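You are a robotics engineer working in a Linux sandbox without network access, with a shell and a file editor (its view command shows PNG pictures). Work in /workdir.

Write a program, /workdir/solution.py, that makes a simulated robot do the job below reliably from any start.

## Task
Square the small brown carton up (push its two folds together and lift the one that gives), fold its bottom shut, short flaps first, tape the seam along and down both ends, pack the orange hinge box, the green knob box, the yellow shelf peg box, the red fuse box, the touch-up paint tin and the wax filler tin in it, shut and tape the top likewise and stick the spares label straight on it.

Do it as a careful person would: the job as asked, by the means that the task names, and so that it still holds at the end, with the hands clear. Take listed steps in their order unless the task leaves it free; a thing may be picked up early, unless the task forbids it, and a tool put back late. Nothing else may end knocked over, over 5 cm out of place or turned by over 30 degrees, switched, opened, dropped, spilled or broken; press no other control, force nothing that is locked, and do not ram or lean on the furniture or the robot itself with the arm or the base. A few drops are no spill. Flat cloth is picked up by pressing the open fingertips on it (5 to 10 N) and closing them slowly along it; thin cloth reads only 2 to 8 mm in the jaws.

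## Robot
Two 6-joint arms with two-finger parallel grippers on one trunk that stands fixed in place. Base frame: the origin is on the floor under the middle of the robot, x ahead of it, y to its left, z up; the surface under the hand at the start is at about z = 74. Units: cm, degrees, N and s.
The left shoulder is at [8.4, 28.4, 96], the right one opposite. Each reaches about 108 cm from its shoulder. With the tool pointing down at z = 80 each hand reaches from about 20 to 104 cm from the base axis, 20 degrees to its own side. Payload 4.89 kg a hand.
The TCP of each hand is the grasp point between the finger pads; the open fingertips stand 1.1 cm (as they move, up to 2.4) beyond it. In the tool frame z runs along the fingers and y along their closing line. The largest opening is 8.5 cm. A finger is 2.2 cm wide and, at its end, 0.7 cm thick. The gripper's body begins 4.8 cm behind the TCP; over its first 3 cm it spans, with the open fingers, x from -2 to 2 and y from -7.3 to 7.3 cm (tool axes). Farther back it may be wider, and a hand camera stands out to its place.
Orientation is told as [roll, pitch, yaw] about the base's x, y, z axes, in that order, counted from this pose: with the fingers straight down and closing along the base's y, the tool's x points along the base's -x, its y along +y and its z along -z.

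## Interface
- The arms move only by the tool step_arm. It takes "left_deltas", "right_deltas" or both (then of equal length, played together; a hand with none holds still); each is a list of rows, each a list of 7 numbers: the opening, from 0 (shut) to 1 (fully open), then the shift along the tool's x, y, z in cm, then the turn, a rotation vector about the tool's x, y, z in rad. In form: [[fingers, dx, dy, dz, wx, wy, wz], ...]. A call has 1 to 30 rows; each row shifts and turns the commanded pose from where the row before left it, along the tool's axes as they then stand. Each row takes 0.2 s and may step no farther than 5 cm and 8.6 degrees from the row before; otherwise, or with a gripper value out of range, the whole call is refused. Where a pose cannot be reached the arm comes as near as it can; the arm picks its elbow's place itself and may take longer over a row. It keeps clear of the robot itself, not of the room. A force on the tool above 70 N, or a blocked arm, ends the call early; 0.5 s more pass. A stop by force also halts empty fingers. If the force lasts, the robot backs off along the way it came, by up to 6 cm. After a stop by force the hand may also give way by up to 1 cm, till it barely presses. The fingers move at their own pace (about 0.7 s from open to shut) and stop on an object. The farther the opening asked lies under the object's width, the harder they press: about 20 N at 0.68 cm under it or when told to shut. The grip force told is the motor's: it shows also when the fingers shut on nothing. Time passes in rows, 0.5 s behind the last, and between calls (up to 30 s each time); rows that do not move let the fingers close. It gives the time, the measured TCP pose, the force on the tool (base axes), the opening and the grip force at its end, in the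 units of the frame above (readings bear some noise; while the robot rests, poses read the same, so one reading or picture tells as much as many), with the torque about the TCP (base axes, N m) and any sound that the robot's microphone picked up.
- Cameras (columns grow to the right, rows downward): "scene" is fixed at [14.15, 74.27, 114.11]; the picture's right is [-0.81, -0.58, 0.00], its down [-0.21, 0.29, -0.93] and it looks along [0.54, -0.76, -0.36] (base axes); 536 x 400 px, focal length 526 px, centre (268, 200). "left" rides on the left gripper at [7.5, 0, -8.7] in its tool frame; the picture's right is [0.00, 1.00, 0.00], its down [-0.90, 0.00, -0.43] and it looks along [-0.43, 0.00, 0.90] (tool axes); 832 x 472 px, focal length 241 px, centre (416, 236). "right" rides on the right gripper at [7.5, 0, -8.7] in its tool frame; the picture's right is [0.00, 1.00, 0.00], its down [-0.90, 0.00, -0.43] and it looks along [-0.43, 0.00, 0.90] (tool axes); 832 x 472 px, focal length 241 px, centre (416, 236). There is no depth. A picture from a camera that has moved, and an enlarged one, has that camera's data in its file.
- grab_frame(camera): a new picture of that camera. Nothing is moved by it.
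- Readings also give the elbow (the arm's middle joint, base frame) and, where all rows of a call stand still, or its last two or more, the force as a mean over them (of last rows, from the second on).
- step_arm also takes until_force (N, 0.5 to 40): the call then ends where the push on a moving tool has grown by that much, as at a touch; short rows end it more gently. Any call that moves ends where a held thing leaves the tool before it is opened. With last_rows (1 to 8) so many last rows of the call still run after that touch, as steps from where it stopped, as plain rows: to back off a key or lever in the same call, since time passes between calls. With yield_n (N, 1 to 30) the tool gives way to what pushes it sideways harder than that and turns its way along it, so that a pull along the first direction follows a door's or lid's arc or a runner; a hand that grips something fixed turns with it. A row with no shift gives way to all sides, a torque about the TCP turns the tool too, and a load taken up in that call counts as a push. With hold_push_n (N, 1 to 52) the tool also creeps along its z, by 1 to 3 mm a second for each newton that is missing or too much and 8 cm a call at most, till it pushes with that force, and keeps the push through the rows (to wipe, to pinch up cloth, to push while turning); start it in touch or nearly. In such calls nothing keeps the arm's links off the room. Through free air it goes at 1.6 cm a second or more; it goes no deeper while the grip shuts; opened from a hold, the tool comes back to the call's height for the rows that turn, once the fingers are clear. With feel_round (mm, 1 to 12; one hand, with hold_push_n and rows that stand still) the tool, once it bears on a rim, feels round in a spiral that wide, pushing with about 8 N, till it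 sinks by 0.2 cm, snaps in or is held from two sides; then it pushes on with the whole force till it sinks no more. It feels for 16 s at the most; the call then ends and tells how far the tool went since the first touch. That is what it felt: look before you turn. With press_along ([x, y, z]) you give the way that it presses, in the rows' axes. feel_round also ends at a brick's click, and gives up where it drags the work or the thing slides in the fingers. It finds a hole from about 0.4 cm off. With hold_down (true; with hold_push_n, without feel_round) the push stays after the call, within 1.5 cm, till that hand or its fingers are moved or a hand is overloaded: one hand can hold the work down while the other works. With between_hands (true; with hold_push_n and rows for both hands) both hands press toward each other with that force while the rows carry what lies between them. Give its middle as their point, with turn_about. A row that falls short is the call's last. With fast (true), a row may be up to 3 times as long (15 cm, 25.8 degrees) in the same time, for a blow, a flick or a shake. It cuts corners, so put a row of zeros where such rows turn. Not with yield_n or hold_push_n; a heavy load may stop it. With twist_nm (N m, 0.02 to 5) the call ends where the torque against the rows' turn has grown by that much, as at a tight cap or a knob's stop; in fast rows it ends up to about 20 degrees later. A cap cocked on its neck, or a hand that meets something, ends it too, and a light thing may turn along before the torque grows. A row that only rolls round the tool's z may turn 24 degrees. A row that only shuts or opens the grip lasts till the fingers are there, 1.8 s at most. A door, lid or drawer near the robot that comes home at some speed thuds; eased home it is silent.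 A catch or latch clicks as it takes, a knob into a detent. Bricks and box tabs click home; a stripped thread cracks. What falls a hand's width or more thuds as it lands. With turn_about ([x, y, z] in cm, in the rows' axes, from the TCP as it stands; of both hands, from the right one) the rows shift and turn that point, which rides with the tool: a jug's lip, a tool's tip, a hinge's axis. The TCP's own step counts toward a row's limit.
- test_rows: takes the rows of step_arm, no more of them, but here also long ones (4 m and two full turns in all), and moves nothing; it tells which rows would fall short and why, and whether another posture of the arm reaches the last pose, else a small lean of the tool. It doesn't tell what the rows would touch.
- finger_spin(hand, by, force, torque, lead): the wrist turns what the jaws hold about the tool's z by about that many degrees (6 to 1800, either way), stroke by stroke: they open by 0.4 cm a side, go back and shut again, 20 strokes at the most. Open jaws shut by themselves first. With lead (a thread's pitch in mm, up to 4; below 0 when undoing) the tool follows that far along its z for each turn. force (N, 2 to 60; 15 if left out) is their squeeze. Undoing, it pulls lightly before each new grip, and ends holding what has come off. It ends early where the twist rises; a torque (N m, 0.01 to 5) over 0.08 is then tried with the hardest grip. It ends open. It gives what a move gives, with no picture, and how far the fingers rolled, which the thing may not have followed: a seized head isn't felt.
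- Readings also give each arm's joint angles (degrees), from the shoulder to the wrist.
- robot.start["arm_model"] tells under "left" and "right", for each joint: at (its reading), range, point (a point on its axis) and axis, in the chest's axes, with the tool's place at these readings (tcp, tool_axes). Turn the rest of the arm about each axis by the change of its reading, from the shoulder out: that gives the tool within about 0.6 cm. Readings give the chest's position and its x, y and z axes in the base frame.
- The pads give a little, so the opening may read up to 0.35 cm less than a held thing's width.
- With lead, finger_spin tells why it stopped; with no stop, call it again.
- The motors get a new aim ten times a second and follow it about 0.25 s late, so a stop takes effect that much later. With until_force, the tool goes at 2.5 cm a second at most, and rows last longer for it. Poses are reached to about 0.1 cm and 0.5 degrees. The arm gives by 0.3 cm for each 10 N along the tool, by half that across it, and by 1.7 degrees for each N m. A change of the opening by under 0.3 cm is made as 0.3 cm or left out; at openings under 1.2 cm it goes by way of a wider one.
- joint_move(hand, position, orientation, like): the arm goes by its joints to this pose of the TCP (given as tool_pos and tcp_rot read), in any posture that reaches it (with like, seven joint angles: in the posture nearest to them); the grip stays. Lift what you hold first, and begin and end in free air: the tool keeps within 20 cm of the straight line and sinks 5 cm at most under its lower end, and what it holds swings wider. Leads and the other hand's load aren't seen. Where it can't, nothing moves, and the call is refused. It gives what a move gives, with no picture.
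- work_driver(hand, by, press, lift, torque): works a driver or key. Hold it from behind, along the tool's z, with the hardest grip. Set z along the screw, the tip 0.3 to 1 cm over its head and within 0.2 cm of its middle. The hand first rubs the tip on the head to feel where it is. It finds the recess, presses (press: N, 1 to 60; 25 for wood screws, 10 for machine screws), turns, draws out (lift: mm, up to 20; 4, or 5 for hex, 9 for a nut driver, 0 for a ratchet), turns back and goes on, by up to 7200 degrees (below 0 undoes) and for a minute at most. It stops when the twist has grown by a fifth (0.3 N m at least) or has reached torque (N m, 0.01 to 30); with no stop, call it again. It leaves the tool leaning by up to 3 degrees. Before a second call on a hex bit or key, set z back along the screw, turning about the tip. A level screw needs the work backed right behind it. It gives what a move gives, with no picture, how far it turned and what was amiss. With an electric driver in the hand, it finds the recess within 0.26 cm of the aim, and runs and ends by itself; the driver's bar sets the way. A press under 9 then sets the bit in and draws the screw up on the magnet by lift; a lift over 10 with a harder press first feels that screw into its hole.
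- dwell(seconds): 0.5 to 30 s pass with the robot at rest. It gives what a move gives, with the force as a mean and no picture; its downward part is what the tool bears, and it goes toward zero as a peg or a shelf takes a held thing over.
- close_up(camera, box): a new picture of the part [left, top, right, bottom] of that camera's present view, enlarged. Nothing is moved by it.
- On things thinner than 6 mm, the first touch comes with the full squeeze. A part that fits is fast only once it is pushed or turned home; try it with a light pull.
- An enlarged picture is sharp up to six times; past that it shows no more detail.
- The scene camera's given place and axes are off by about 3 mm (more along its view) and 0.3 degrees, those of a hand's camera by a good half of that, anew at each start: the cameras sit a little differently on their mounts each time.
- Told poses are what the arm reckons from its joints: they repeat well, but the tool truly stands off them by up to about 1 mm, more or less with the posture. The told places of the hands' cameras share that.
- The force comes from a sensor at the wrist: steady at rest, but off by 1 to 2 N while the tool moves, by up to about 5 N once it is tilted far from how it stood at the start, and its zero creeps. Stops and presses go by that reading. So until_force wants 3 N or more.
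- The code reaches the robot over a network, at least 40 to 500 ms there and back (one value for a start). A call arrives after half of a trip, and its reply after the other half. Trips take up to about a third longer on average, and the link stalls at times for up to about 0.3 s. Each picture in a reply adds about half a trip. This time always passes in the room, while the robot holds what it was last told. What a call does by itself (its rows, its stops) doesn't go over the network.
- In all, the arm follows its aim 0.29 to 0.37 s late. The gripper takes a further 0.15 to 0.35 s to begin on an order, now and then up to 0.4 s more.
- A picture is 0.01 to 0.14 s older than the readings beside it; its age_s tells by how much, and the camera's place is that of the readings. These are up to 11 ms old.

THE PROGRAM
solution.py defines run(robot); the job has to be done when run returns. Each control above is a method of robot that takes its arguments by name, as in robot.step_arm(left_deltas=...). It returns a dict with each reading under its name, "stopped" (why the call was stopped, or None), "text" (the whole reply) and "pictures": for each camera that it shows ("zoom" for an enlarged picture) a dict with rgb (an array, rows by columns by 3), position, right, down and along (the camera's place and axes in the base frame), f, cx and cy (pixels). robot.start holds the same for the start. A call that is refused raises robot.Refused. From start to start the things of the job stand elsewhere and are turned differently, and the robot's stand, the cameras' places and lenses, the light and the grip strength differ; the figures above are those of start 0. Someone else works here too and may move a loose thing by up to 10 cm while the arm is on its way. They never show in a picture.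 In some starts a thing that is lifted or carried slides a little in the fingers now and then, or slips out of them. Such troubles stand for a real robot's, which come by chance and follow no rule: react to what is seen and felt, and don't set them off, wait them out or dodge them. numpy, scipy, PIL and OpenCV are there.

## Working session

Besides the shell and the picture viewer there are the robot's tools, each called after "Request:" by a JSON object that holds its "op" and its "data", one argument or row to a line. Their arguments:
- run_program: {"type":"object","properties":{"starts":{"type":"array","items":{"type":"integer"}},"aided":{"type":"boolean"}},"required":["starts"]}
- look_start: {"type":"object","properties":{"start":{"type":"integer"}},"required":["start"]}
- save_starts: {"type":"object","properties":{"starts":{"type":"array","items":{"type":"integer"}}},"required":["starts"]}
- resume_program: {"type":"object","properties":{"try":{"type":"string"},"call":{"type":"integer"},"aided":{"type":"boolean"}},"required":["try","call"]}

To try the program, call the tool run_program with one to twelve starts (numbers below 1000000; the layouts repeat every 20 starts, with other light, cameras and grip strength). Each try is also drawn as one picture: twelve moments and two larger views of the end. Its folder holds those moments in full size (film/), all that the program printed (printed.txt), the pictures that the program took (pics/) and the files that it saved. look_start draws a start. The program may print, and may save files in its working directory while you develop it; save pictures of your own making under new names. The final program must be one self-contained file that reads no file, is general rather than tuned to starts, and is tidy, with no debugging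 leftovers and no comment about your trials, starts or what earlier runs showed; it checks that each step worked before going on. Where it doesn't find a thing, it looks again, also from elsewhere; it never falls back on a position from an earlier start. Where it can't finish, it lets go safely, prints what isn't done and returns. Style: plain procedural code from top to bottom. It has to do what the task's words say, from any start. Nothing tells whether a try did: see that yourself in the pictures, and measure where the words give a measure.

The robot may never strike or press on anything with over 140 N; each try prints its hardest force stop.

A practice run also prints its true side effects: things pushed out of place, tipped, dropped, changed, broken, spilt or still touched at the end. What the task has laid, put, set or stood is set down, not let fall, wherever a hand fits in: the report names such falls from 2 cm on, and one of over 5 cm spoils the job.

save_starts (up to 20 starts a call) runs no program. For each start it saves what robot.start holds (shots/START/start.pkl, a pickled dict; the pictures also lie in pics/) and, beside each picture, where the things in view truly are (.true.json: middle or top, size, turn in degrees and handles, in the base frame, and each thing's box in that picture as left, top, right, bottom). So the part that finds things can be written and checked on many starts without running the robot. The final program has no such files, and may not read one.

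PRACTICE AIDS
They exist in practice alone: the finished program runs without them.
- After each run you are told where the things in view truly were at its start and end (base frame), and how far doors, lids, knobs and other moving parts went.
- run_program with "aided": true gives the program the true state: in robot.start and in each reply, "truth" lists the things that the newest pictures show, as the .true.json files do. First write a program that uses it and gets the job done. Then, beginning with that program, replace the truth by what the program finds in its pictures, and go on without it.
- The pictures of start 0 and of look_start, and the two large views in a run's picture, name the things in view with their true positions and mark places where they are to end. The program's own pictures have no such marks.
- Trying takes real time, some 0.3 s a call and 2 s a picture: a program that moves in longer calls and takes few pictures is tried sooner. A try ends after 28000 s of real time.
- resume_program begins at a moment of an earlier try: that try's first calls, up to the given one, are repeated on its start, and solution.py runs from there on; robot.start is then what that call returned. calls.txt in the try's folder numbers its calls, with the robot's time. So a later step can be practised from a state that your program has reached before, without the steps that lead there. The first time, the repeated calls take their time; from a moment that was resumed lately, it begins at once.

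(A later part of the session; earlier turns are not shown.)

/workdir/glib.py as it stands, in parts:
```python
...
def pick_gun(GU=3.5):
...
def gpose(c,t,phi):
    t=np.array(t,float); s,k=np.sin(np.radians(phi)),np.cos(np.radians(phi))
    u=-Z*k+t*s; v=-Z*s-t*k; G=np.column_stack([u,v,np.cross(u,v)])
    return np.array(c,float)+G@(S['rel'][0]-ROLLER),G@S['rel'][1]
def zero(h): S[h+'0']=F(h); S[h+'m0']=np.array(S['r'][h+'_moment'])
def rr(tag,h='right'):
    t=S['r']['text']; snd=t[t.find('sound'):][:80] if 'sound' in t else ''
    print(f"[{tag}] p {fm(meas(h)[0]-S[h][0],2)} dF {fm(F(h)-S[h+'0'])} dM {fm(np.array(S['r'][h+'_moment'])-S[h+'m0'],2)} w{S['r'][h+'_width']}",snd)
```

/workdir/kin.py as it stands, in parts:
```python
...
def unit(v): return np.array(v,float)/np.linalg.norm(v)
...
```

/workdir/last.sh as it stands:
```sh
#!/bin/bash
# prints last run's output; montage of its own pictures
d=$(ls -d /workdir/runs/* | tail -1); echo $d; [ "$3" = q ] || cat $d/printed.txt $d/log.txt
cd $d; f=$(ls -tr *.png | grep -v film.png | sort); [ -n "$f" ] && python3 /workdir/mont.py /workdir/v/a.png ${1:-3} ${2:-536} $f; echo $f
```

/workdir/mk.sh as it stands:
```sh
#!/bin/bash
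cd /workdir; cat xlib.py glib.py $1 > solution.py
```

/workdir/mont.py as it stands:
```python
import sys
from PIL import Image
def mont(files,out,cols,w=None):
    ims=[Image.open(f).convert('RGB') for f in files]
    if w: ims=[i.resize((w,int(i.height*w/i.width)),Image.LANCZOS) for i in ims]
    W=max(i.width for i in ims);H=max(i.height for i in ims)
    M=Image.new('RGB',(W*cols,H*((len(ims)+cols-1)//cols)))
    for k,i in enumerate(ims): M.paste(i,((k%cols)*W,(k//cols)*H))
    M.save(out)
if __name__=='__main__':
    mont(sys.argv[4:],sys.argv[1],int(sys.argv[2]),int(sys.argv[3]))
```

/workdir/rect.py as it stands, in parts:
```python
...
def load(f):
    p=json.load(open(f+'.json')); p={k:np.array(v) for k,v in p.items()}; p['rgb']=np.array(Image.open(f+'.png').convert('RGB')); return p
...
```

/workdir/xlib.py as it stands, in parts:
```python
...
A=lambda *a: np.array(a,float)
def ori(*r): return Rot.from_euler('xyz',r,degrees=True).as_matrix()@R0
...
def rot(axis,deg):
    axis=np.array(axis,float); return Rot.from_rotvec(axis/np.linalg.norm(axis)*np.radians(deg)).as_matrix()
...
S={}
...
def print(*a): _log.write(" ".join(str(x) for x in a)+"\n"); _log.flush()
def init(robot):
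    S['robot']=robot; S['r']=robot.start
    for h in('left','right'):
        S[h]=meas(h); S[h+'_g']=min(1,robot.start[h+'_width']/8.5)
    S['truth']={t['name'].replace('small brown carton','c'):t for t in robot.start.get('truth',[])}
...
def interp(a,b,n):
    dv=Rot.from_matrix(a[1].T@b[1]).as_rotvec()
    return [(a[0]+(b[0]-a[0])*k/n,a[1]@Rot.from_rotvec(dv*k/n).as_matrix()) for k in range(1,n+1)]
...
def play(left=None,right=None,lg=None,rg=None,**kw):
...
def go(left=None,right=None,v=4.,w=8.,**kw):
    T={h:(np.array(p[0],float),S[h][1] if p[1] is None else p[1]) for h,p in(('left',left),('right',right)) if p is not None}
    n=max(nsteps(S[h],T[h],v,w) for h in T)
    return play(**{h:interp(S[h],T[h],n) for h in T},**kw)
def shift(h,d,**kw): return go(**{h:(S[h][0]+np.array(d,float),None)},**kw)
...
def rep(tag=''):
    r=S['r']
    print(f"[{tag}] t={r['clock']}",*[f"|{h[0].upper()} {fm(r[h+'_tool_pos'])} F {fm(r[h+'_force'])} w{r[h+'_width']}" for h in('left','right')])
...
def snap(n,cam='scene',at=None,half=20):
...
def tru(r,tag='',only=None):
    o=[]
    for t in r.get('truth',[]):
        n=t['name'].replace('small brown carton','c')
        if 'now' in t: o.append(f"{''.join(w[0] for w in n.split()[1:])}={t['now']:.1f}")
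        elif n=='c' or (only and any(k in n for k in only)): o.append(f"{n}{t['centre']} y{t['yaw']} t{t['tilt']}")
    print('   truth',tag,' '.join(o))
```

View /workdir/runs/017_start0/film.png

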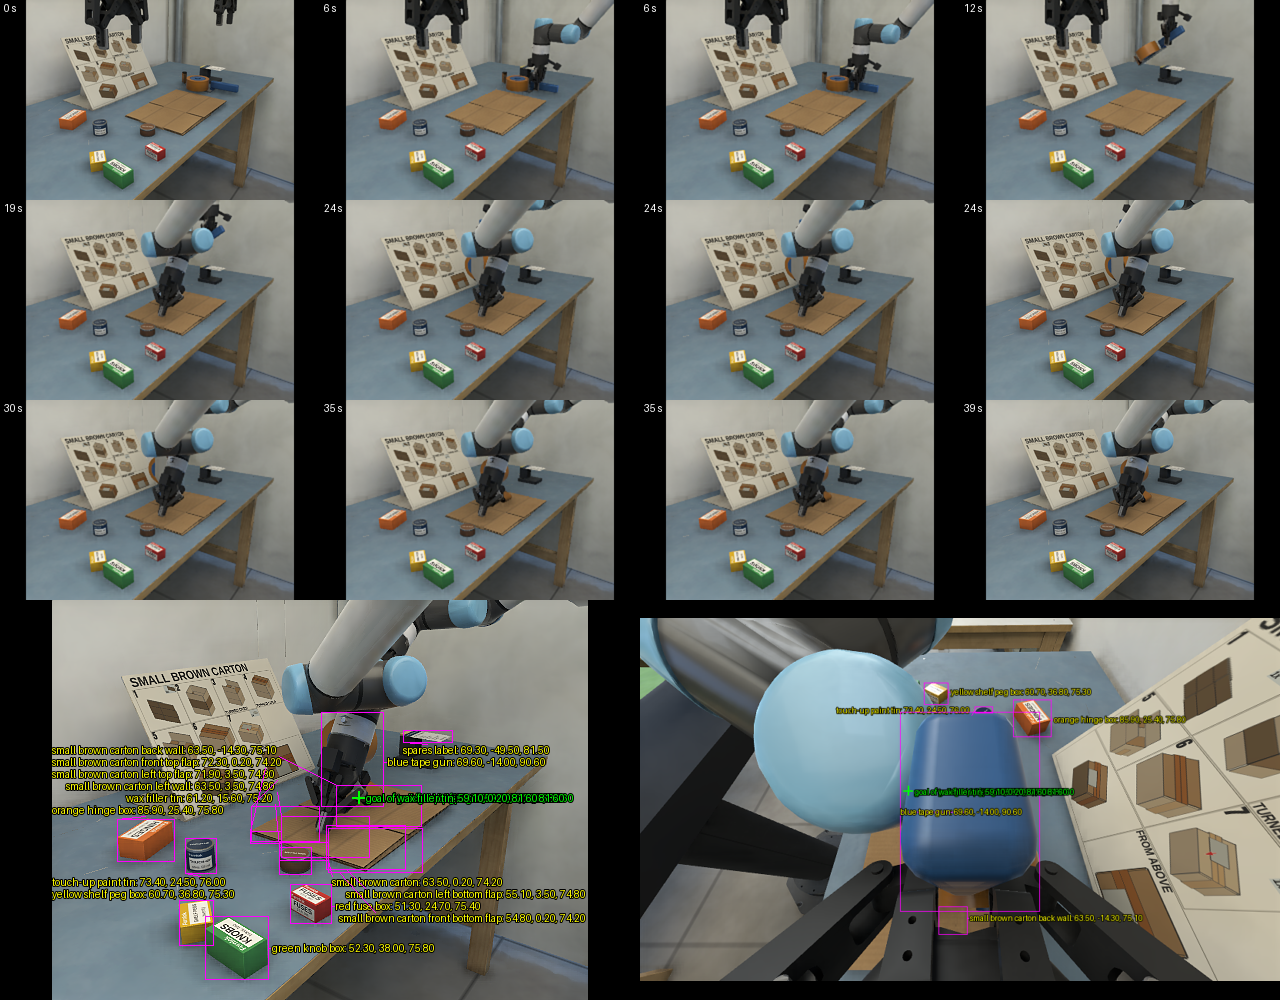

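```bash
cd /workdir && cat >> glib.py <<'EOF'
CAMR=np.column_stack([A(0,1,0),A(-.9024,0,-.431),A(-.431,0,.9024)]); CAMP=A(7.5,0,-8.7)
def campose(frm,at,down):
    """hand pose whose camera stands at frm, looks at at, picture's down toward down"""
    a=unit(np.array(at,float)-frm); d=unit(np.array(down,float)-a*(a@np.array(down,float))); C=np.column_stack([np.cross(d,a),d,a])
    R=C@CAMR.T; return np.array(frm,float)-R@CAMP,R
def snapu(n,cam,at,half):
    r=snap(None,cam,at,half); Image.fromarray(r['pictures']['zoom']['rgb']).save(n+'.png'); return r
def T(r,key='tape'): 
    for x in r['truth']:
        if key in x['name']: print('    ',{k:v for k,v in x.items() if k not in('size','box')})
EOF
cat > e4.py <<'EOF'
def run(robot):
    init(robot)
    pick_gun()
    t=-X
    c=A(73,-14,77.5)
    go(left=campose(A(68,12,92),A(68,-14,76),-Z),lg=1); rep('cam')
    go(right=gpose(c+A(0,0,8),t,0)); go(right=gpose(c,t,0)); zero('right'); rr('above')
    shift('right',[0,0,-3],v=.2,until_force=4); rr('touch')
    shift('right',[0,0,-.3],v=.3); rr('press')
    at=A(68,-14,77)
    T(snapu('a0','left',at,6))
    for i in range(5):
        shift('right',[-2,0,0],v=.5); rr('roll')
    T(snapu('a1','left',at,6))
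    for i in range(3):
        shift('right',[0,0,1.5],v=.5); rr('up')
    T(snapu('a2','left',at,6))
    for b in (10,20,30,40,50,60):
        play(right=[gpose(A(63,-14,80.5),t,x) for x in np.linspace(b-10,b,5)[1:]]); rr(f'b{b}')
        if b in(30,60): T(snapu(f'b{b}','left',at,6))
    for i in range(3):
        shift('right',[-1,0,1.5],v=.5); rr('up')
    T(snapu('c','left',at,8))
EOF
./mk.sh e4.py
```

```text
(no output)
```

Request:
{"op": "run_program", "data": {
  "starts": [0],
  "aided": true
}}

```text
start 0: the program ran to its end; ended at 53 s after 34 calls; force stops 0; side effects: spares gun is still touched; picture: runs/018_start0/film.png
truly, at the start (base frame, cm): small brown carton middle [63.5, 0.2, 74.2], turned -90.0 degrees; orange hinge box middle [85.9, 25.4, 75.8], turned 108.0 degrees; small brown carton inside top [59.0, 0.2, 81.6], turned -90.0 degrees; green knob box middle [52.3, 38.0, 75.8], turned -6.0 degrees; yellow shelf peg box middle [60.7, 36.8, 75.3], turned -38.0 degrees; red fuse box middle [51.3, 24.7, 75.4], turned 172.0 degrees; touch-up paint tin middle [73.4, 24.5, 76.0], turned -132.0 degrees; wax filler tin middle [61.2, 15.6, 75.2], turned 25.0 degrees; spares label middle [69.3, -49.5, 81.5], turned -90.0 degrees; small brown carton back bottom flap middle [54.7, -14.2, 75.1], turned to 0.0 degrees (shut 90.0, open 0.0); small brown carton right bottom flap middle [55.1, -17.5, 74.4], turned to -0.0 degrees (shut 90.0, open 0.0); small brown carton back wall middle [63.5, -14.2, 75.1], turned to 178.0 degrees (shut 90.0, open 0.0); blue tape gun middle [66.4, -35.1, 76.9], turned 2.0 degrees; small brown carton back top flap middle [72.3, -14.2, 75.1], turned to 0.0 degrees (shut 90.0, open 0.0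); small brown carton front bottom flap middle [54.7, 0.2, 74.2], turned to 0.0 degrees (shut 90.0, open 0.0); small brown carton left bottom flap middle [55.1, 3.5, 74.8], turned to 0.0 degrees (shut 90.0, open 0.0)
truly, at the end (base frame, cm): small brown carton middle [63.5, 0.3, 74.2], turned -90.0 degrees; orange hinge box middle [85.9, 25.4, 75.8], turned 108.0 degrees; small brown carton inside top [59.0, 0.2, 81.6], turned -90.0 degrees; green knob box middle [52.3, 38.0, 75.8], turned -6.0 degrees; yellow shelf peg box middle [60.7, 36.8, 75.3], turned -38.0 degrees; red fuse box middle [51.3, 24.7, 75.4], turned 172.0 degrees; touch-up paint tin middle [73.4, 24.5, 76.0], turned -132.0 degrees; wax filler tin middle [61.2, 15.6, 75.2], turned 25.0 degrees; spares label middle [69.3, -49.5, 81.5], turned -90.0 degrees; blue tape gun middle [73.9, -14.1, 89.4], turned -179.0 degrees; small brown carton left top flap middle [71.9, 3.5, 74.8], turned to 0.0 degrees (shut 90.0, open 0.0); small brown carton left wall middle [63.5, 3.5, 74.8], turned to 2.0 degrees (shut 90.0, open 0.0); small brown carton front top flap middle [72.3, 0.3, 74.2], turned to -0.0 degrees (shut 90.0, open 0.0); small brown carton left bottom flap middle [55.1, 3.5, 74.8], turned to 0.0 degrees (shut 90.0, open 0.0); small brown carton front bottom flap middle [54.7, 0.2, 74.2], turned to -0.0 degrees (shut 90.0, open 0.0); small brown carton back top flap middle [72.3, -14.2, 75.0], turned to 0.4 degrees (shut 90.0, open 0.0)
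truly, parts that move: small brown carton back bottom flap turns from 90 (shut) to 0 (open) degrees: 0 at the start, 0 to 0 on the way, 0 at the end; small brown carton right bottom flap turns from 90 (shut) to 0 (open) degrees: -0 at the start, -0 to -0 on the way, -0 at the end; small brown carton back wall turns from 90 (shut) to 0 (open) degrees: 178 at the start, 178 to 178 on the way, 178 at the end; small brown carton back top flap turns from 90 (shut) to 0 (open) degrees: 0 at the start, 0 to 0.5 on the way, 0.4 at the end; small brown carton front bottom flap turns from 90 (shut) to 0 (open) degrees: 0 at the start, 0 to 0 on the way, -0 at the end; small brown carton left bottom flap turns from 90 (shut) to 0 (open) degrees: 0 at the start, 0 to 0 on the way, 0 at the end; small brown carton front top flap turns from 90 (shut) to 0 (open) degrees: 0 at the start, 0 to 0 on the way, -0 at the end; small brown carton right wall turns from 90 (shut) to 0 (open) degrees: 2 at the start, 2 to 2 on the way, 2 at the end
```

```bash
cd /workdir && ./last.sh 3 600
```

```text
/workdir/runs/018_start0
   truth  c[63.5, 0.2, 74.2] y-90.0 t0 blue tape gun[72.7, -34.5, 93.8] y2.0 t37 rw=2.0 bw=178.0 btf=0.0 rbf=-0.0 bbf=0.0
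rel [ 2.52  0.   -0.59] 37 [9.33 1.74 0.02]
[cam] t=16.8 |L 68.0,4.1,83.5 F -2.4,1.5,-1.1 w8.52 |R 67.0,-36.4,97.4 F 0.2,0.0,-4.8 w2.2
[above] p -0.05,0.05,-0.03 dF 0.0,0.0,0.0 dM 0.00,0.00,0.00 w2.2 
   stopped: stopped in row 9 (right hand): the force on the tool changed by as muc
[touch] p 0.00,0.00,0.00 dF 0.1,0.1,0.6 dM 0.05,0.03,0.01 w2.2 
[press] p 0.01,-0.11,0.30 dF 0.8,0.0,7.0 dM 0.14,0.12,0.02 w2.2 
     {'name': 'blue tape gun', 'centre': [77.8, -14.1, 90.5], 'yaw': -100.0, 'tilt': 90, 'foot_top_z': [75.1, 105.8], 'handles': [[76.1, -14.0, 99.8]]}
[roll] p 0.08,-0.11,0.31 dF 1.8,-0.3,6.2 dM 0.12,0.11,0.08 w2.2 
[roll] p 0.11,-0.11,0.31 dF 2.0,-0.6,9.2 dM 0.12,0.09,0.06 w2.2 
[roll] p 0.09,-0.14,0.31 dF 1.9,-0.8,9.9 dM 0.10,0.12,0.05 w2.2 
[roll] p 0.06,-0.13,0.33 dF 1.8,-0.5,9.1 dM 0.11,0.12,0.05 w2.2 
[roll] p 0.09,-0.08,0.33 dF 1.5,-0.8,7.0 dM 0.03,0.11,0.08 w2.2 
     {'name': 'blue tape gun', 'centre': [67.9, -14.0, 90.5], 'yaw': -79.0, 'tilt': 90, 'foot_top_z': [75.1, 105.9], 'handles': [[66.2, -14.0, 99.9]]}
[up] p -0.03,-0.04,-0.04 dF 0.2,-0.1,-0.8 dM 0.09,-0.01,0.01 w2.2 
[up] p 0.02,-0.05,0.00 dF 0.3,-0.3,-0.7 dM 0.10,0.02,0.01 w2.2 
[up] p 0.00,-0.01,0.02 dF 0.2,0.2,-0.8 dM 0.05,0.01,-0.02 w2.2 
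     {'name': 'blue tape gun', 'centre': [67.8, -14.0, 94.7], 'yaw': -92.0, 'tilt': 90, 'foot_top_z': [79.3, 110.1], 'handles': [[66.1, -13.9, 104.0]]}
[b10] p -0.04,0.00,0.01 dF 0.1,0.6,-0.6 dM 0.00,-0.09,0.02 w2.2 
[b20] p -0.05,-0.03,0.03 dF -0.1,-0.3,0.3 dM -0.02,-0.22,0.03 w2.2 
[b30] p 0.01,-0.04,0.06 dF 0.1,-0.3,0.2 dM -0.02,-0.28,0.12 w2.2 
     {'name': 'blue tape gun', 'centre': [74.5, -14.1, 90.5], 'yaw': -179.0, 'tilt': 90, 'foot_top_z': [74.1, 107.0], 'handles': [[77.6, -14.0, 99.5]]}
[b40] p 0.03,-0.03,0.09 dF 0.0,0.7,-0.1 dM -0.03,-0.37,0.19 w2.2 
[b50] p 0.09,-0.09,0.08 dF -0.2,0.6,0.3 dM -0.03,-0.47,0.18 w2.2 
[b60] p -1.07,-0.08,2.46 dF 0.0,1.0,0.0 dM -0.02,-0.43,0.23 w2.2 
     {'name': 'blue tape gun', 'centre': [77.5, -14.1, 85.3], 'yaw': -179.0, 'tilt': 90, 'foot_top_z': [71.0, 99.6], 'handles': [[83.8, -14.1, 92.4]]}
[up] p -1.25,-0.06,2.34 dF 0.1,0.2,-0.4 dM 0.08,-0.41,0.18 w2.2 
[up] p -1.44,-0.02,2.23 dF 0.3,0.9,0.2 dM 0.00,-0.44,0.21 w2.2 
[up] p -1.63,0.04,1.99 dF 0.4,0.6,0.0 dM 0.04,-0.44,0.26 w2.2 
     {'name': 'blue tape gun', 'centre': [73.9, -14.0, 89.4], 'yaw': -179.0, 'tilt': 90, 'foot_top_z': [75.1, 103.7], 'handles': [[80.3, -13.9, 96.4]]}
a0.png a1.png a2.png b30.png b60.png c.png
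```

View /workdir/v/a.png

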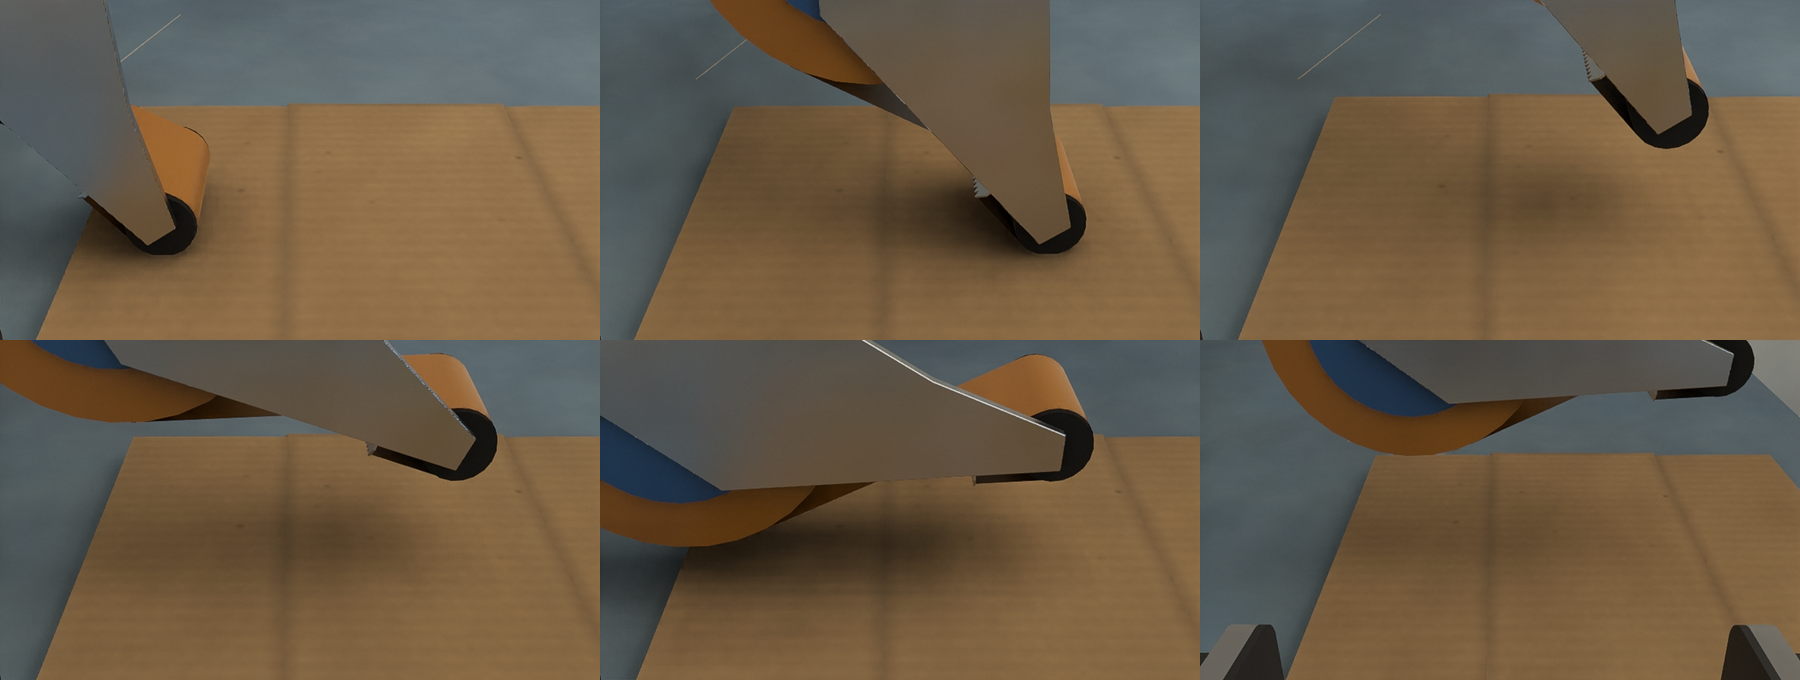

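```bash
cd /workdir && cat > e4.py <<'EOF'
def run(robot):
    init(robot)
    pick_gun()
    t=-X
    go(left=campose(A(64,32,96),A(64,3,76),-Z),lg=1); rep('cam')
    for k,(y,b,pre) in enumerate([(3.45,0,.3),(3.45,0,.9),(3.45,33,.5),(3.45,-35,.5),(-14,33,.9)]):
        c=A(65,y,77.5)
        go(right=gpose(c+A(0,0,3),t,b)); go(right=gpose(c,t,b)); zero('right')
        shift('right',[0,0,-3],v=.2,until_force=4)
        shift('right',[0,0,-pre],v=.3); robot.dwell(seconds=1); rr('press')
        for i in range(2):
            shift('right',[-3,0,0],v=.5); rr('roll')
        shift('right',[0,0,3],v=.5); rr('up')
        snapu(f'a{k}','left',A(62,y,77),6)
EOF
./mk.sh e4.py
```

```text
(no output)
```

Request:
{"op": "run_program", "data": {
  "starts": [0],
  "aided": true
}}

```text
start 0: the program ran to its end; ended at 92 s after 52 calls; force stops 0; side effects: spares gun is still touched; picture: runs/019_start0/film.png
truly, at the start (base frame, cm): small brown carton middle [63.5, 0.2, 74.2], turned -90.0 degrees; orange hinge box middle [85.9, 25.4, 75.8], turned 108.0 degrees; small brown carton inside top [59.0, 0.2, 81.6], turned -90.0 degrees; green knob box middle [52.3, 38.0, 75.8], turned -6.0 degrees; yellow shelf peg box middle [60.7, 36.8, 75.3], turned -38.0 degrees; red fuse box middle [51.3, 24.7, 75.4], turned 172.0 degrees; touch-up paint tin middle [73.4, 24.5, 76.0], turned -132.0 degrees; wax filler tin middle [61.2, 15.6, 75.2], turned 25.0 degrees; spares label middle [69.3, -49.5, 81.5], turned -90.0 degrees; small brown carton back bottom flap middle [54.7, -14.2, 75.1], turned to 0.0 degrees (shut 90.0, open 0.0); small brown carton right bottom flap middle [55.1, -17.5, 74.4], turned to -0.0 degrees (shut 90.0, open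 0.0); small brown carton back wall middle [63.5, -14.2, 75.1], turned to 178.0 degrees (shut 90.0, open 0.0); blue tape gun middle [66.4, -35.1, 76.9], turned 2.0 degrees; small brown carton back top flap middle [72.3, -14.2, 75.1], turned to 0.0 degrees (shut 90.0, open 0.0); small brown carton front bottom flap middle [54.7, 0.2, 74.2], turned to 0.0 degrees (shut 90.0, open 0.0); small brown carton left bottom flap middle [55.1, 3.5, 74.8], turned to 0.0 degrees (shut 90.0, open 0.0)
truly, at the end (base frame, cm): small brown carton middle [63.5, 0.2, 74.2], turned -90.0 degrees; orange hinge box middle [85.9, 25.4, 75.8], turned 108.0 degrees; small brown carton inside top [59.0, 0.2, 81.6], turned -90.0 degrees; green knob box middle [52.3, 38.0, 75.8], turned -6.0 degrees; yellow shelf peg box middle [60.7, 36.8, 75.3], turned -38.0 degrees; red fuse box middle [51.3, 24.7, 75.4], turned 172.0 degrees; touch-up paint tin middle [73.4, 24.5, 76.0], turned -132.0 degrees; wax filler tin middle [61.2, 15.6, 75.2], turned 25.0 degrees; spares label middle [69.3, -49.5, 81.5], turned -90.0 degrees; blue tape gun middle [70.7, -14.4, 87.4], turned -176.0 degrees; small brown carton back top flap middle [72.2, -14.2, 75.1], turned to 0.0 degrees (shut 90.0, open 0.0); small brown carton back wall middle [63.5, -14.2, 75.1], turned to 178.0 degrees (shut 90.0, open 0.0); small brown carton front top flap middle [72.2, 0.2, 74.2], turned to 0.0 degrees (shut 90.0, open 0.0); small brown carton left wall middle [63.5, 3.5, 74.8], turned to 2.0 degrees (shut 90.0, open 0.0); small brown carton left top flap middle [71.9, 3.5, 74.8], turned to 0.0 degrees (shut 90.0, open 0.0); small brown carton left bottom flap middle [55.1, 3.5, 74.8], turned to 0.3 degrees (shut 90.0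, open 0.0)
truly, parts that move: small brown carton back bottom flap turns from 90 (shut) to 0 (open) degrees: 0 at the start, 0 to 0 on the way, 0 at the end; small brown carton right bottom flap turns from 90 (shut) to 0 (open) degrees: -0 at the start, -0 to -0 on the way, -0 at the end; small brown carton back wall turns from 90 (shut) to 0 (open) degrees: 178 at the start, 178 to 178 on the way, 178 at the end; small brown carton back top flap turns from 90 (shut) to 0 (open) degrees: 0 at the start, 0 to 0 on the way, 0 at the end; small brown carton front bottom flap turns from 90 (shut) to 0 (open) degrees: 0 at the start, 0 to 0 on the way, 0 at the end; small brown carton left bottom flap turns from 90 (shut) to 0 (open) degrees: 0 at the start, 0 to 0.3 on the way, 0.3 at the end; small brown carton front top flap turns from 90 (shut) to 0 (open) degrees: 0 at the start, 0 to 0 on the way, 0 at the end; small brown carton right wall turns from 90 (shut) to 0 (open) degrees: 2 at the start, 2 to 2 on the way, 2 at the end
```

```bash
cd /workdir && ./last.sh 3 500
```

```text
/workdir/runs/019_start0
   truth  c[63.5, 0.2, 74.2] y-90.0 t0 blue tape gun[72.7, -34.5, 93.8] y2.0 t37 rw=2.0 bw=178.0 btf=0.0 rbf=-0.0 bbf=0.0
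rel [ 2.52  0.   -0.59] 37 [9.33 1.74 0.02]
[cam] t=16.5 |L 64.0,24.6,87.2 F -2.4,1.6,-0.7 w8.52 |R 67.0,-36.4,97.4 F 0.3,0.8,-4.3 w2.2
   stopped: stopped in row 10 (right hand): the force on the tool changed by as mu
[press] p 0.02,0.03,0.29 dF 1.5,0.8,7.4 dM -0.10,0.15,0.12 w2.2 
[roll] p 0.03,0.00,0.32 dF 2.1,0.5,7.3 dM -0.12,0.14,0.13 w2.2 
[roll] p 0.00,-0.08,0.30 dF 2.3,0.6,9.0 dM -0.19,0.18,0.14 w2.2 
[up] p -0.04,-0.02,0.01 dF 0.6,0.1,-0.3 dM 0.05,0.03,0.03 w2.2 
   stopped: stopped in row 10 (right hand): the force on the tool changed by as mu
[press] p 0.04,-0.01,0.77 dF 1.4,2.0,16.1 dM 0.03,0.21,-0.04 w2.2 
[roll] p 0.14,-0.07,0.73 dF 1.9,1.8,15.1 dM -0.01,0.18,0.01 w2.2 
[roll] p 0.15,0.02,0.71 dF 2.4,0.6,17.6 dM -0.01,0.20,0.02 w2.2 
[up] p 0.02,0.05,-0.03 dF 0.3,0.0,-1.0 dM 0.12,0.01,0.01 w2.2 
   stopped: stopped in row 12 (right hand): the force on the tool changed by as mu
[press] p 0.02,-0.08,0.14 dF 0.4,0.3,6.5 dM 0.05,0.86,-0.08 w2.2 
[roll] p -0.06,-0.07,0.03 dF 1.0,0.9,6.5 dM 0.05,1.00,0.08 w2.24 
[roll] p 0.03,-0.07,0.13 dF 0.8,0.5,5.9 dM 0.12,0.82,-0.03 w2.24 
[up] p 0.00,-0.03,-0.03 dF 0.0,0.1,-0.9 dM 0.13,0.05,0.00 w2.2 
   stopped: stopped in row 9 (right hand): the force on the tool changed by as muc
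[press] p -0.01,-0.11,0.33 dF -1.1,-0.2,7.0 dM -0.02,-0.53,0.01 w2.2 
[roll] p -0.01,-0.07,0.14 dF 1.0,0.4,6.4 dM -0.01,-0.76,0.00 w2.2 
[roll] p 0.01,-0.07,0.14 dF 0.9,0.0,7.1 dM 0.03,-0.88,0.02 w2.2 
[up] p 0.00,0.03,-0.01 dF 0.2,0.1,0.1 dM 0.01,0.01,-0.03 w2.2 
   stopped: stopped in row 11 (right hand): the force on the tool changed by as mu
[press] p 0.02,-0.02,0.20 dF 1.3,0.1,7.2 dM 0.01,1.04,0.08 w2.24 
[roll] p 0.08,-0.01,0.15 dF 1.6,0.3,7.6 dM -0.06,1.05,0.14 w2.28 
[roll] p 0.01,-0.03,0.08 dF 1.7,0.5,6.7 dM 0.00,1.04,0.16 w2.28 
[up] p 0.00,0.02,0.03 dF 0.8,0.2,-0.5 dM 0.04,0.08,0.07 w2.2 
a0.png a1.png a2.png a3.png a4.png
```

View /workdir/v/a.png

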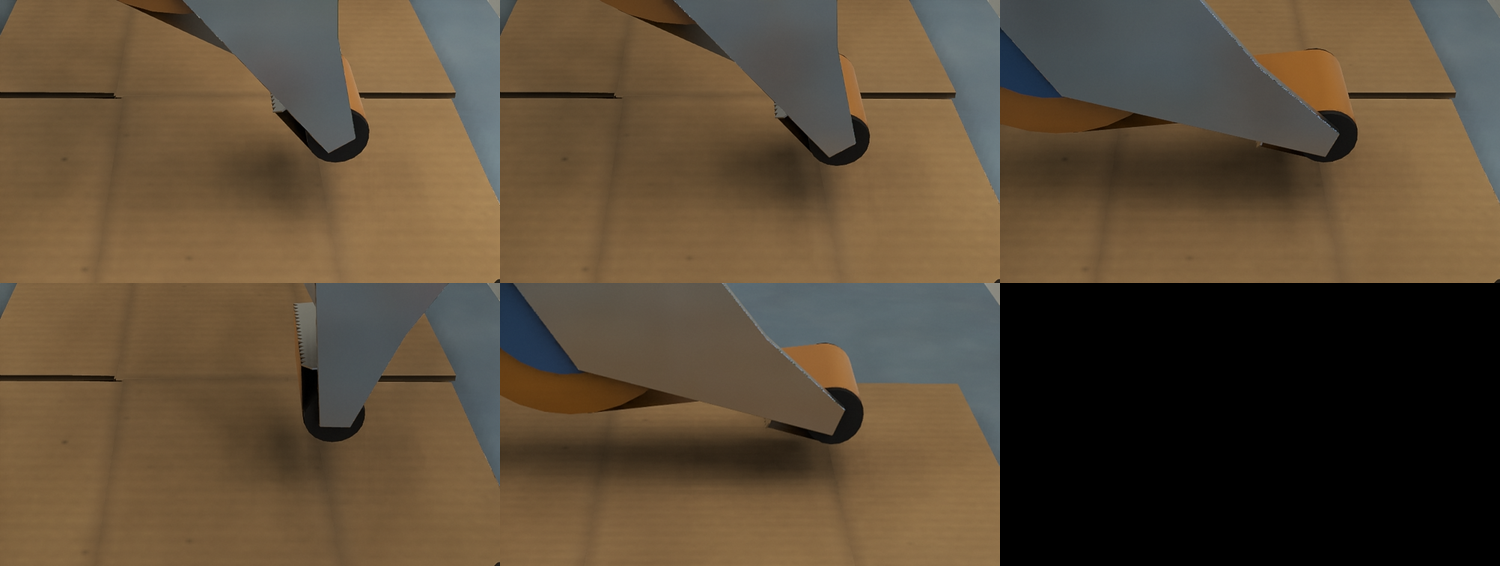

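```bash
cd /workdir
cat > sq.py <<'EOF'
def sqposes(C,th,psi,pre,la,ra,ol,orr,dy=0):
    t,p=np.radians(th-psi),np.radians(psi)
    B=C+A(0,-10.5+dy,.35); Ah=B+21*A(0,np.cos(p),np.sin(p)); Ch=B+14.5*A(0,-np.cos(t),np.sin(t))
    off=.35*np.sin(np.radians(min(th,90)))
    RL=rot(X,-la)@ori(0,0,-90); RR=rot(X,ra)@ori(0,0,90)
    tl=Ah+A(0,off-pre,0)+RL[:,2]*ol; lo=74.1+2.2*np.sin(np.radians(la))*0
    if tl[2]<lo: tl-=RL[:,2]*(tl[2]-lo)/RL[2,2]
    tr=Ch+A(0,-off+pre,0)+RR[:,2]*orr
    return (tl-RL@A(-1.1,0,2.2)+A(0,0,max(0,74.1+2.2*np.sin(np.radians(la))-tl[2])),RL),(tr-RR@A(-1.1,0,2.2),RR)
def sqstart(C):
    up=lambda P,h:(P[0]+A(0,0,h),P[1])
    l,r=sqposes(C,2,0,-.6,5,5,1,0)
    go(left=up(l,12),right=up(r,12),lg=.5,rg=.5); go(left=l,right=r,v=2)
    l,r=sqposes(C,2,0,.9,5,5,1,0); go(left=l,right=r,v=.3); rep('pushed')
def sqpath(C,ths,psi,pre=None):
    I=np.interp
    P=[sqposes(C,a,psi(a),I(a,[6,20,50],[.9,.15,0]),I(a,[20,90],[5,25]),5,1.2,I(a,[2,8,40,90],[0,.35,.8,1.2])) for a in ths]
    return play(left=[p[0] for p in P],right=[p[1] for p in P])
EOF
cat > mk.sh <<'EOF'
#!/bin/bash
cd /workdir; cat xlib.py glib.py "$@" > solution.py
EOF
cat > e5.py <<'EOF'
def run(robot):
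    init(robot)
    C=A(71.95,0.1,74)
    sqstart(C)
    psi=lambda a:np.interp(a,[45,90,120,150],[0,20,40,62])
    sqpath(C,list(np.arange(2.5,8,.5))+list(np.arange(8,20,1.5))+list(np.arange(20,60.1,2.5)),psi); rep('60')
    tru(snap('a0',at=C+A(0,0,12)))
    for k,(a,b) in enumerate([(60,90),(90,120),(120,147)]):
        sqpath(C,np.linspace(a,b,13)[1:],psi); rep(b); tru(snap(f'a{k+1}',at=C+A(0,0,12)))
    psi2=lambda a:np.interp(a,[90,147],[0,psi(147)])
    for k,(a,b) in enumerate([(147,115),(115,85)]):
        sqpath(C,np.linspace(a,b,13)[1:],psi2); rep(b); tru(snap(f'b{k+1}',at=C+A(0,0,12)))
    go(left=(S['left'][0]+A(0,4,3),None),right=(S['right'][0]+A(0,-4,3),None),v=1)
    robot.dwell(seconds=5)
    tru(snap(None,at=C+A(0,0,12)))
EOF
./mk.sh sq.py e5.py
```

```text
(no output)
```

Request:
{"op": "run_program", "data": {
  "starts": [3],
  "aided": true
}}

```text
start 3: the program ran to its end; ended at 41 s after 20 calls; force stops 0; side effects: none; picture: runs/020_start3/film.png
truly, at the start (base frame, cm): small brown carton middle [71.9, 0.1, 74.2], turned -90.0 degrees; orange hinge box middle [73.1, 18.4, 75.8], turned 17.0 degrees; small brown carton inside top [67.5, 0.1, 81.6], turned -90.0 degrees; green knob box middle [68.4, 28.8, 75.8], turned -98.0 degrees; yellow shelf peg box middle [85.2, 32.7, 75.3], turned -114.0 degrees; red fuse box middle [63.9, 18.2, 75.4], turned -167.0 degrees; touch-up paint tin middle [84.5, 16.4, 76.0], turned -20.0 degrees; wax filler tin middle [97.4, 32.5, 75.2], turned 23.0 degrees; spares label middle [89.5, -52.2, 81.5], turned -51.0 degrees; blue tape gun middle [76.5, -35.8, 76.9], turned -1.0 degrees; small brown carton right bottom flap middle [63.7, -17.7, 74.4], turned to -0.0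 degrees (shut 90.0, open 0.0); small brown carton back wall middle [72.0, -14.4, 75.1], turned to 178.0 degrees (shut 90.0, open 0.0); small brown carton back bottom flap middle [63.3, -14.5, 75.1], turned to 0.0 degrees (shut 90.0, open 0.0); small brown carton back top flap middle [80.8, -14.4, 75.1], turned to 0.0 degrees (shut 90.0, open 0.0); label dispenser middle [90.6, -51.3, 77.7], turned -51.0 degrees; small brown carton front bottom flap middle [63.2, 0.0, 74.2], turned to 0.0 degrees (shut 90.0, open 0.0)
truly, at the end (base frame, cm): small brown carton middle [72.3, 0.1, 74.2], turned -90.0 degrees; orange hinge box middle [73.1, 18.4, 75.8], turned 17.0 degrees; small brown carton inside top [67.8, 0.1, 81.6], turned -90.0 degrees; green knob box middle [68.4, 28.8, 75.8], turned -98.0 degrees; yellow shelf peg box middle [85.2, 32.7, 75.3], turned -114.0 degrees; red fuse box middle [63.9, 18.2, 75.4], turned -167.0 degrees; touch-up paint tin middle [84.5, 16.4, 76.0], turned -20.0 degrees; wax filler tin middle [97.4, 32.5, 75.2], turned 23.0 degrees; spares label middle [89.5, -52.2, 81.5], turned -51.0 degrees; small brown carton left wall middle [72.3, 10.2, 81.6], turned to 85.3 degrees (shut 90.0, open 0.0); small brown carton left bottom flap middle [63.9, 10.2, 81.6], turned to 0.0 degrees (shut 90.0, open 0.0); small brown carton left top flap middle [80.7, 10.2, 81.6], turned to 0.0 degrees (shut 90.0, open 0.0); small brown carton right wall middle [72.3, -11.2, 81.6], turned to 85.3 degrees (shut 90.0, open 0.0); small brown carton right bottom flap middle [63.9, -11.2, 81.6], turned to -0.0 degrees (shut 90.0, open 0.0); small brown carton right top flap middle [80.7, -11.2, 81.6], turned to -0.0 degrees (shut 90.0, open 0.0); small brown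 carton back wall middle [72.3, -1.1, 89.0], turned to 94.7 degrees (shut 90.0, open 0.0)
truly, parts that move: small brown carton right bottom flap turns from 90 (shut) to 0 (open) degrees: -0 at the start, -0 to -0 on the way, -0 at the end; small brown carton back wall turns from 90 (shut) to 0 (open) degrees: 178 at the start, 45 to 178 on the way, 94.7 at the end; small brown carton back bottom flap turns from 90 (shut) to 0 (open) degrees: 0 at the start, 0 to 0.1 on the way, 0.1 at the end; small brown carton back top flap turns from 90 (shut) to 0 (open) degrees: 0 at the start, 0 to 0 on the way, 0 at the end; small brown carton front bottom flap turns from 90 (shut) to 0 (open) degrees: 0 at the start, 0 to 0 on the way, 0 at the end; small brown carton left wall turns from 90 (shut) to 0 (open) degrees: 2 at the start, 2 to 135.1 on the way, 85.3 at the end; small brown carton left top flap turns from 90 (shut) to 0 (open) degrees: 0 at the start, 0 to 0 on the way, 0 at the end; small brown carton left bottom flap turns from 90 (shut) to 0 (open) degrees: 0 at the start, 0 to 0 on the way, 0 at the end
```

```bash
cd /workdir && ./last.sh 3 500
```

```text
/workdir/runs/020_start3
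[pushed] t=7.1 |L 72.0,11.8,76.5 F -1.0,25.1,2.6 w4.26 |R 72.0,-26.1,77.0 F -0.8,-24.8,0.3 w4.26
[60] t=15.9 |L 71.9,12.5,77.5 F 0.1,11.8,-1.2 w4.26 |R 72.0,-20.9,87.5 F -1.5,-9.0,7.2 w4.26
   truth  c[72.0, 0.2, 74.8] y-90.0 t4 lw=53.5 rw=53.4 ltf=0.0 lbf=0.0 bw=126.6 rbf=-0.0 rtf=-0.0
[90] t=19.8 |L 72.0,11.5,82.2 F 0.0,11.9,1.2 w4.29 |R 72.0,-17.2,89.8 F -3.6,-9.7,17.3 w4.37
   truth  c[72.0, -0.4, 77.4] y-90.0 t18 lw=86.0 rw=86.0 ltf=0.0 lbf=0.0 bw=94.0 rbf=-0.0 bbf=0.0
[120] t=23.4 |L 72.0,7.8,88.8 F 0.0,12.3,6.7 w4.33 |R 72.0,-14.6,90.5 F -2.4,-6.3,19.3 w4.41
   truth  c[72.1, -2.3, 80.7] y-90.0 t39 lw=118.5 rw=118.5 bw=61.5 lbf=0.0 ltf=0.0 rbf=-0.0 rtf=-0.0
[147] t=26.9 |L 72.2,3.4,93.2 F 1.2,40.9,1.6 w4.41 |R 72.2,-14.5,90.4 F -3.1,-50.0,13.4 w4.37
   truth  c[72.2, -4.2, 82.9] y-90.0 t57 lw=135.1 rw=135.0 bw=45.0 lbf=0.0 ltf=0.0 rbf=-0.0 bbf=0.0
[115] t=30.6 |L 72.1,10.8,84.7 F 1.8,17.1,8.3 w4.33 |R 72.1,-12.3,90.8 F -0.8,-2.7,18.5 w4.41
   truth  c[72.2, -0.6, 78.7] y-90.0 t26 lw=112.9 rw=112.9 lbf=0.0 ltf=0.0 bw=67.1 rbf=-0.0 rtf=-0.0
   stopped: stopped in row 5 (left hand): the held thing left the tool; the comman
[85] t=33.0 |L 71.9,11.7,80.3 F 0.2,1.4,-0.6 w4.14 |R 72.1,-12.1,91.0 F -0.3,-1.0,1.8 w4.26
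   truth  c[72.2, 0.0, 77.0] y-90.0 t16 lw=103.8 rw=103.8 lbf=0.0 ltf=0.0 bw=76.2 rbf=-0.0 bbf=0.0
   truth  c[72.3, 0.1, 74.2] y-90.0 t0 lw=85.3 lbf=0.0 ltf=0.0 rw=85.3 rbf=-0.0 rtf=-0.0 bw=94.7
a0.png a1.png a2.png a3.png b1.png b2.png
```

View /workdir/v/a.png

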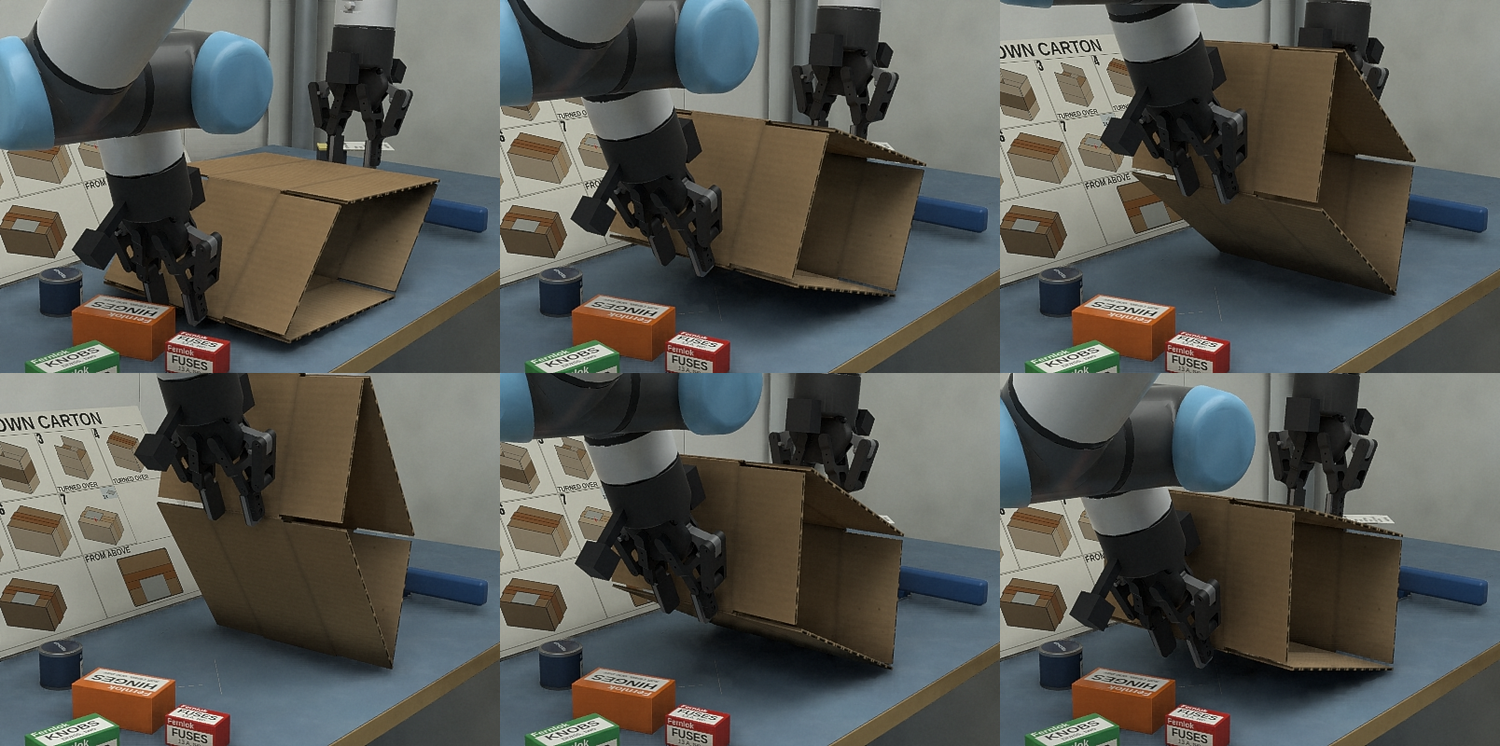

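```bash
cd /workdir
python3 - <<'EOF'
import json,glob
for n in range(20):
    T={}
    for f in glob.glob(f'shots/{n}/pics/*.true.json'):
        for t in json.load(open(f))['things']: T[t['name']]=t
    c=T.get('small brown carton'); g=T.get('blue tape gun'); l=T.get('spares label')
    it=[T[k]['centre'][:2] for k in T if k.endswith('box') or k.endswith('tin')]
    print(n,'C',c and (c['centre'][:2],c['yaw']),'G',g and (g['centre'][:2],g['yaw']),'L',l and (l['centre'][:2],l['yaw']),'items',' '.join(f'{a:.0f},{b:.0f}' for a,b in it))
EOF
python3 -c "
import pickle
for n in range(0,20,3):
    d=pickle.load(open(f'/workdir/shots/{n}/start.pkl','rb'));print(n,d['chest position'],d['left_tool_pos'],d['right_tool_pos'])
print(d['arm_model']['right'])"
```

```text
0 C ([63.5, 0.2], -90.0) G ([66.4, -35.1], 2.0) L ([69.3, -49.5], -90.0) items 86,25 52,38 61,37 51,25 73,24 61,16
1 C ([73.5, 0.2], -90.0) G ([76.3, -35.1], 2.0) L ([79.2, -49.5], -90.0) items 60,30 81,37 90,6 68,19 79,17 91,36
2 C ([71.9, 1.8], -70.0) G None L ([83.0, -45.9], -104.0) items 90,25 75,38 94,7 77,24 86,35 98,40
3 C ([71.9, 0.1], -90.0) G ([76.5, -35.8], -1.0) L ([89.5, -52.2], -51.0) items 73,18 68,29 85,33 64,18 84,16 97,32
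4 C ([63.0, 13.5], -88.0) G None L ([74.3, -39.5], -90.0) items 63,45 73,48 62,30 90,21 90,36 88,44
5 C ([72.7, 13.1], -71.0) G ([83.4, -22.5], 13.0) L ([73.1, -43.2], -95.0) items 103,41 87,50 101,29 88,40 88,21 67,45
6 C ([67.1, 20.9], -77.0) G ([69.2, -16.1], 2.0) L ([61.5, -30.6], -129.0) items 65,51 88,31 80,44 67,36 56,44 81,59
7 C ([61.6, 15.7], -87.0) G ([72.6, -32.9], -6.0) L ([66.3, -49.1], -101.0) items 52,42 73,44 83,-4 68,35 84,10 86,36
8 C ([61.6, 12.3], -70.0) G None L ([72.8, -48.5], -118.0) items 84,30 72,41 73,32 78,19 92,40 61,36
9 C ([68.5, 10.2], -90.0) G None L ([74.2, -39.5], -90.0) items 60,41 89,31 55,26 74,26 74,43 76,36
10 C ([63.9, 11.9], -87.0) G ([68.3, -23.4], 0.0) L ([79.8, -38.1], -85.0) items 54,41 76,40 66,40 82,22 82,15 72,58
11 C ([72.1, 3.6], -83.0) G ([84.6, -31.7], -6.0) L ([93.6, -47.8], -75.0) items 69,30 88,36 80,38 98,28 89,22 99,17
12 C ([60.5, 1.1], -105.0) G ([70.3, -28.4], 0.0) L ([81.1, -45.9], -69.0) items 58,44 79,26 76,36 66,22 82,10 62,31
13 C ([75.7, 15.8], -64.0) G ([79.6, -18.5], -9.0) L ([94.5, -33.6], -100.0) items 92,56 78,39 93,21 93,30 66,32 90,46
14 C ([68.5, 19.4], -75.0) G ([74.1, -15.3], 3.0) L ([66.3, -30.7], -103.0) items 93,40 75,46 68,39 89,22 81,38 88,56
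15 C ([79.6, 13.4], -105.0) G ([86.1, -19.0], 5.0) L ([76.8, -34.4], -76.0) items 77,59 85,45 92,35 99,44 94,56 77,36
16 C ([75.6, 22.5], -88.0) G ([76.2, -11.9], 0.0) L ([75.5, -29.0], -118.0) items 64,60 80,40 63,48 93,20 68,38 82,53
17 C ([74.6, 11.3], -93.0) G ([71.4, -19.8], -14.0) L ([74.6, -36.1], -83.0) items 59,35 56,51 80,46 72,28 80,58 84,36
18 C ([71.0, 18.4], -124.0) G ([72.5, -16.8], 3.0) L ([74.1, -30.7], -111.0) items 67,50 76,36 58,49 66,38 86,33 55,32
19 C ([69.7, 14.7], -72.0) G ([72.9, -17.3], 13.0) L ([82.4, -34.4], -111.0) items 60,45 79,45 81,33 71,37 85,22 62,35
0 [-0.01, 0.02, 95.99] [51.06, 36.21, 106.62] [52.68, -19.02, 106.98]
3 [0.0, -0.01, 95.99] [70.7, 38.83, 97.78] [68.93, -29.13, 99.86]
6 [0.01, 0.01, 96.01] [55.4, 58.36, 99.43] [47.3, 3.4, 106.88]
9 [0.0, -0.0, 96.0] [52.88, 34.24, 98.33] [55.57, -7.22, 103.55]
12 [-0.01, -0.0, 95.99] [54.21, 31.72, 106.1] [62.9, -15.73, 102.27]
15 [0.01, 0.01, 95.99] [56.65, 50.16, 101.81] [60.0, -6.29, 104.47]
18 [-0.0, -0.02, 96.0] [51.36, 49.77, 104.78] [55.93, 1.92, 105.15]
{'at': [29.69, 22.71, 0.0, 75.82, 98.41, 89.9, 29.84], 'range': [[-170.0, 170.0], [-95.0, 112.0], [0.0, 0.0], [2.0, 164.0], [-66.0, 273.0], [-170.0, 170.0], [-175.0, 175.0]], 'point': [[6.0, -42.0, 0.0], [-0.83, -30.01, 0.0], [-0.83, -30.01, 0.0], [19.91, -33.26, 39.2], [53.59, -14.06, 33.38], [47.3, -3.03, 33.39], [55.96, 1.93, 23.36]], 'axis': [[0.0, 0.0, 1.0], [-0.4953, 0.8687, 0.0], [0.0, 0.0, 0.0], [-0.4953, 0.8687, 0.0], [0.4953, -0.8687, 0.0], [-0.8687, -0.4953, 0.0022], [-0.0028, 0.0005, -1.0]], 'slides': [False, False, False, False, False, False, False], 'tcp': [55.92, 1.93, 9.16], 'tool_axes': [[-1.0, 0.0026, 0.0028], [0.0026, 1.0, 0.0005], [-0.0028, 0.0005, -1.0]]}
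```

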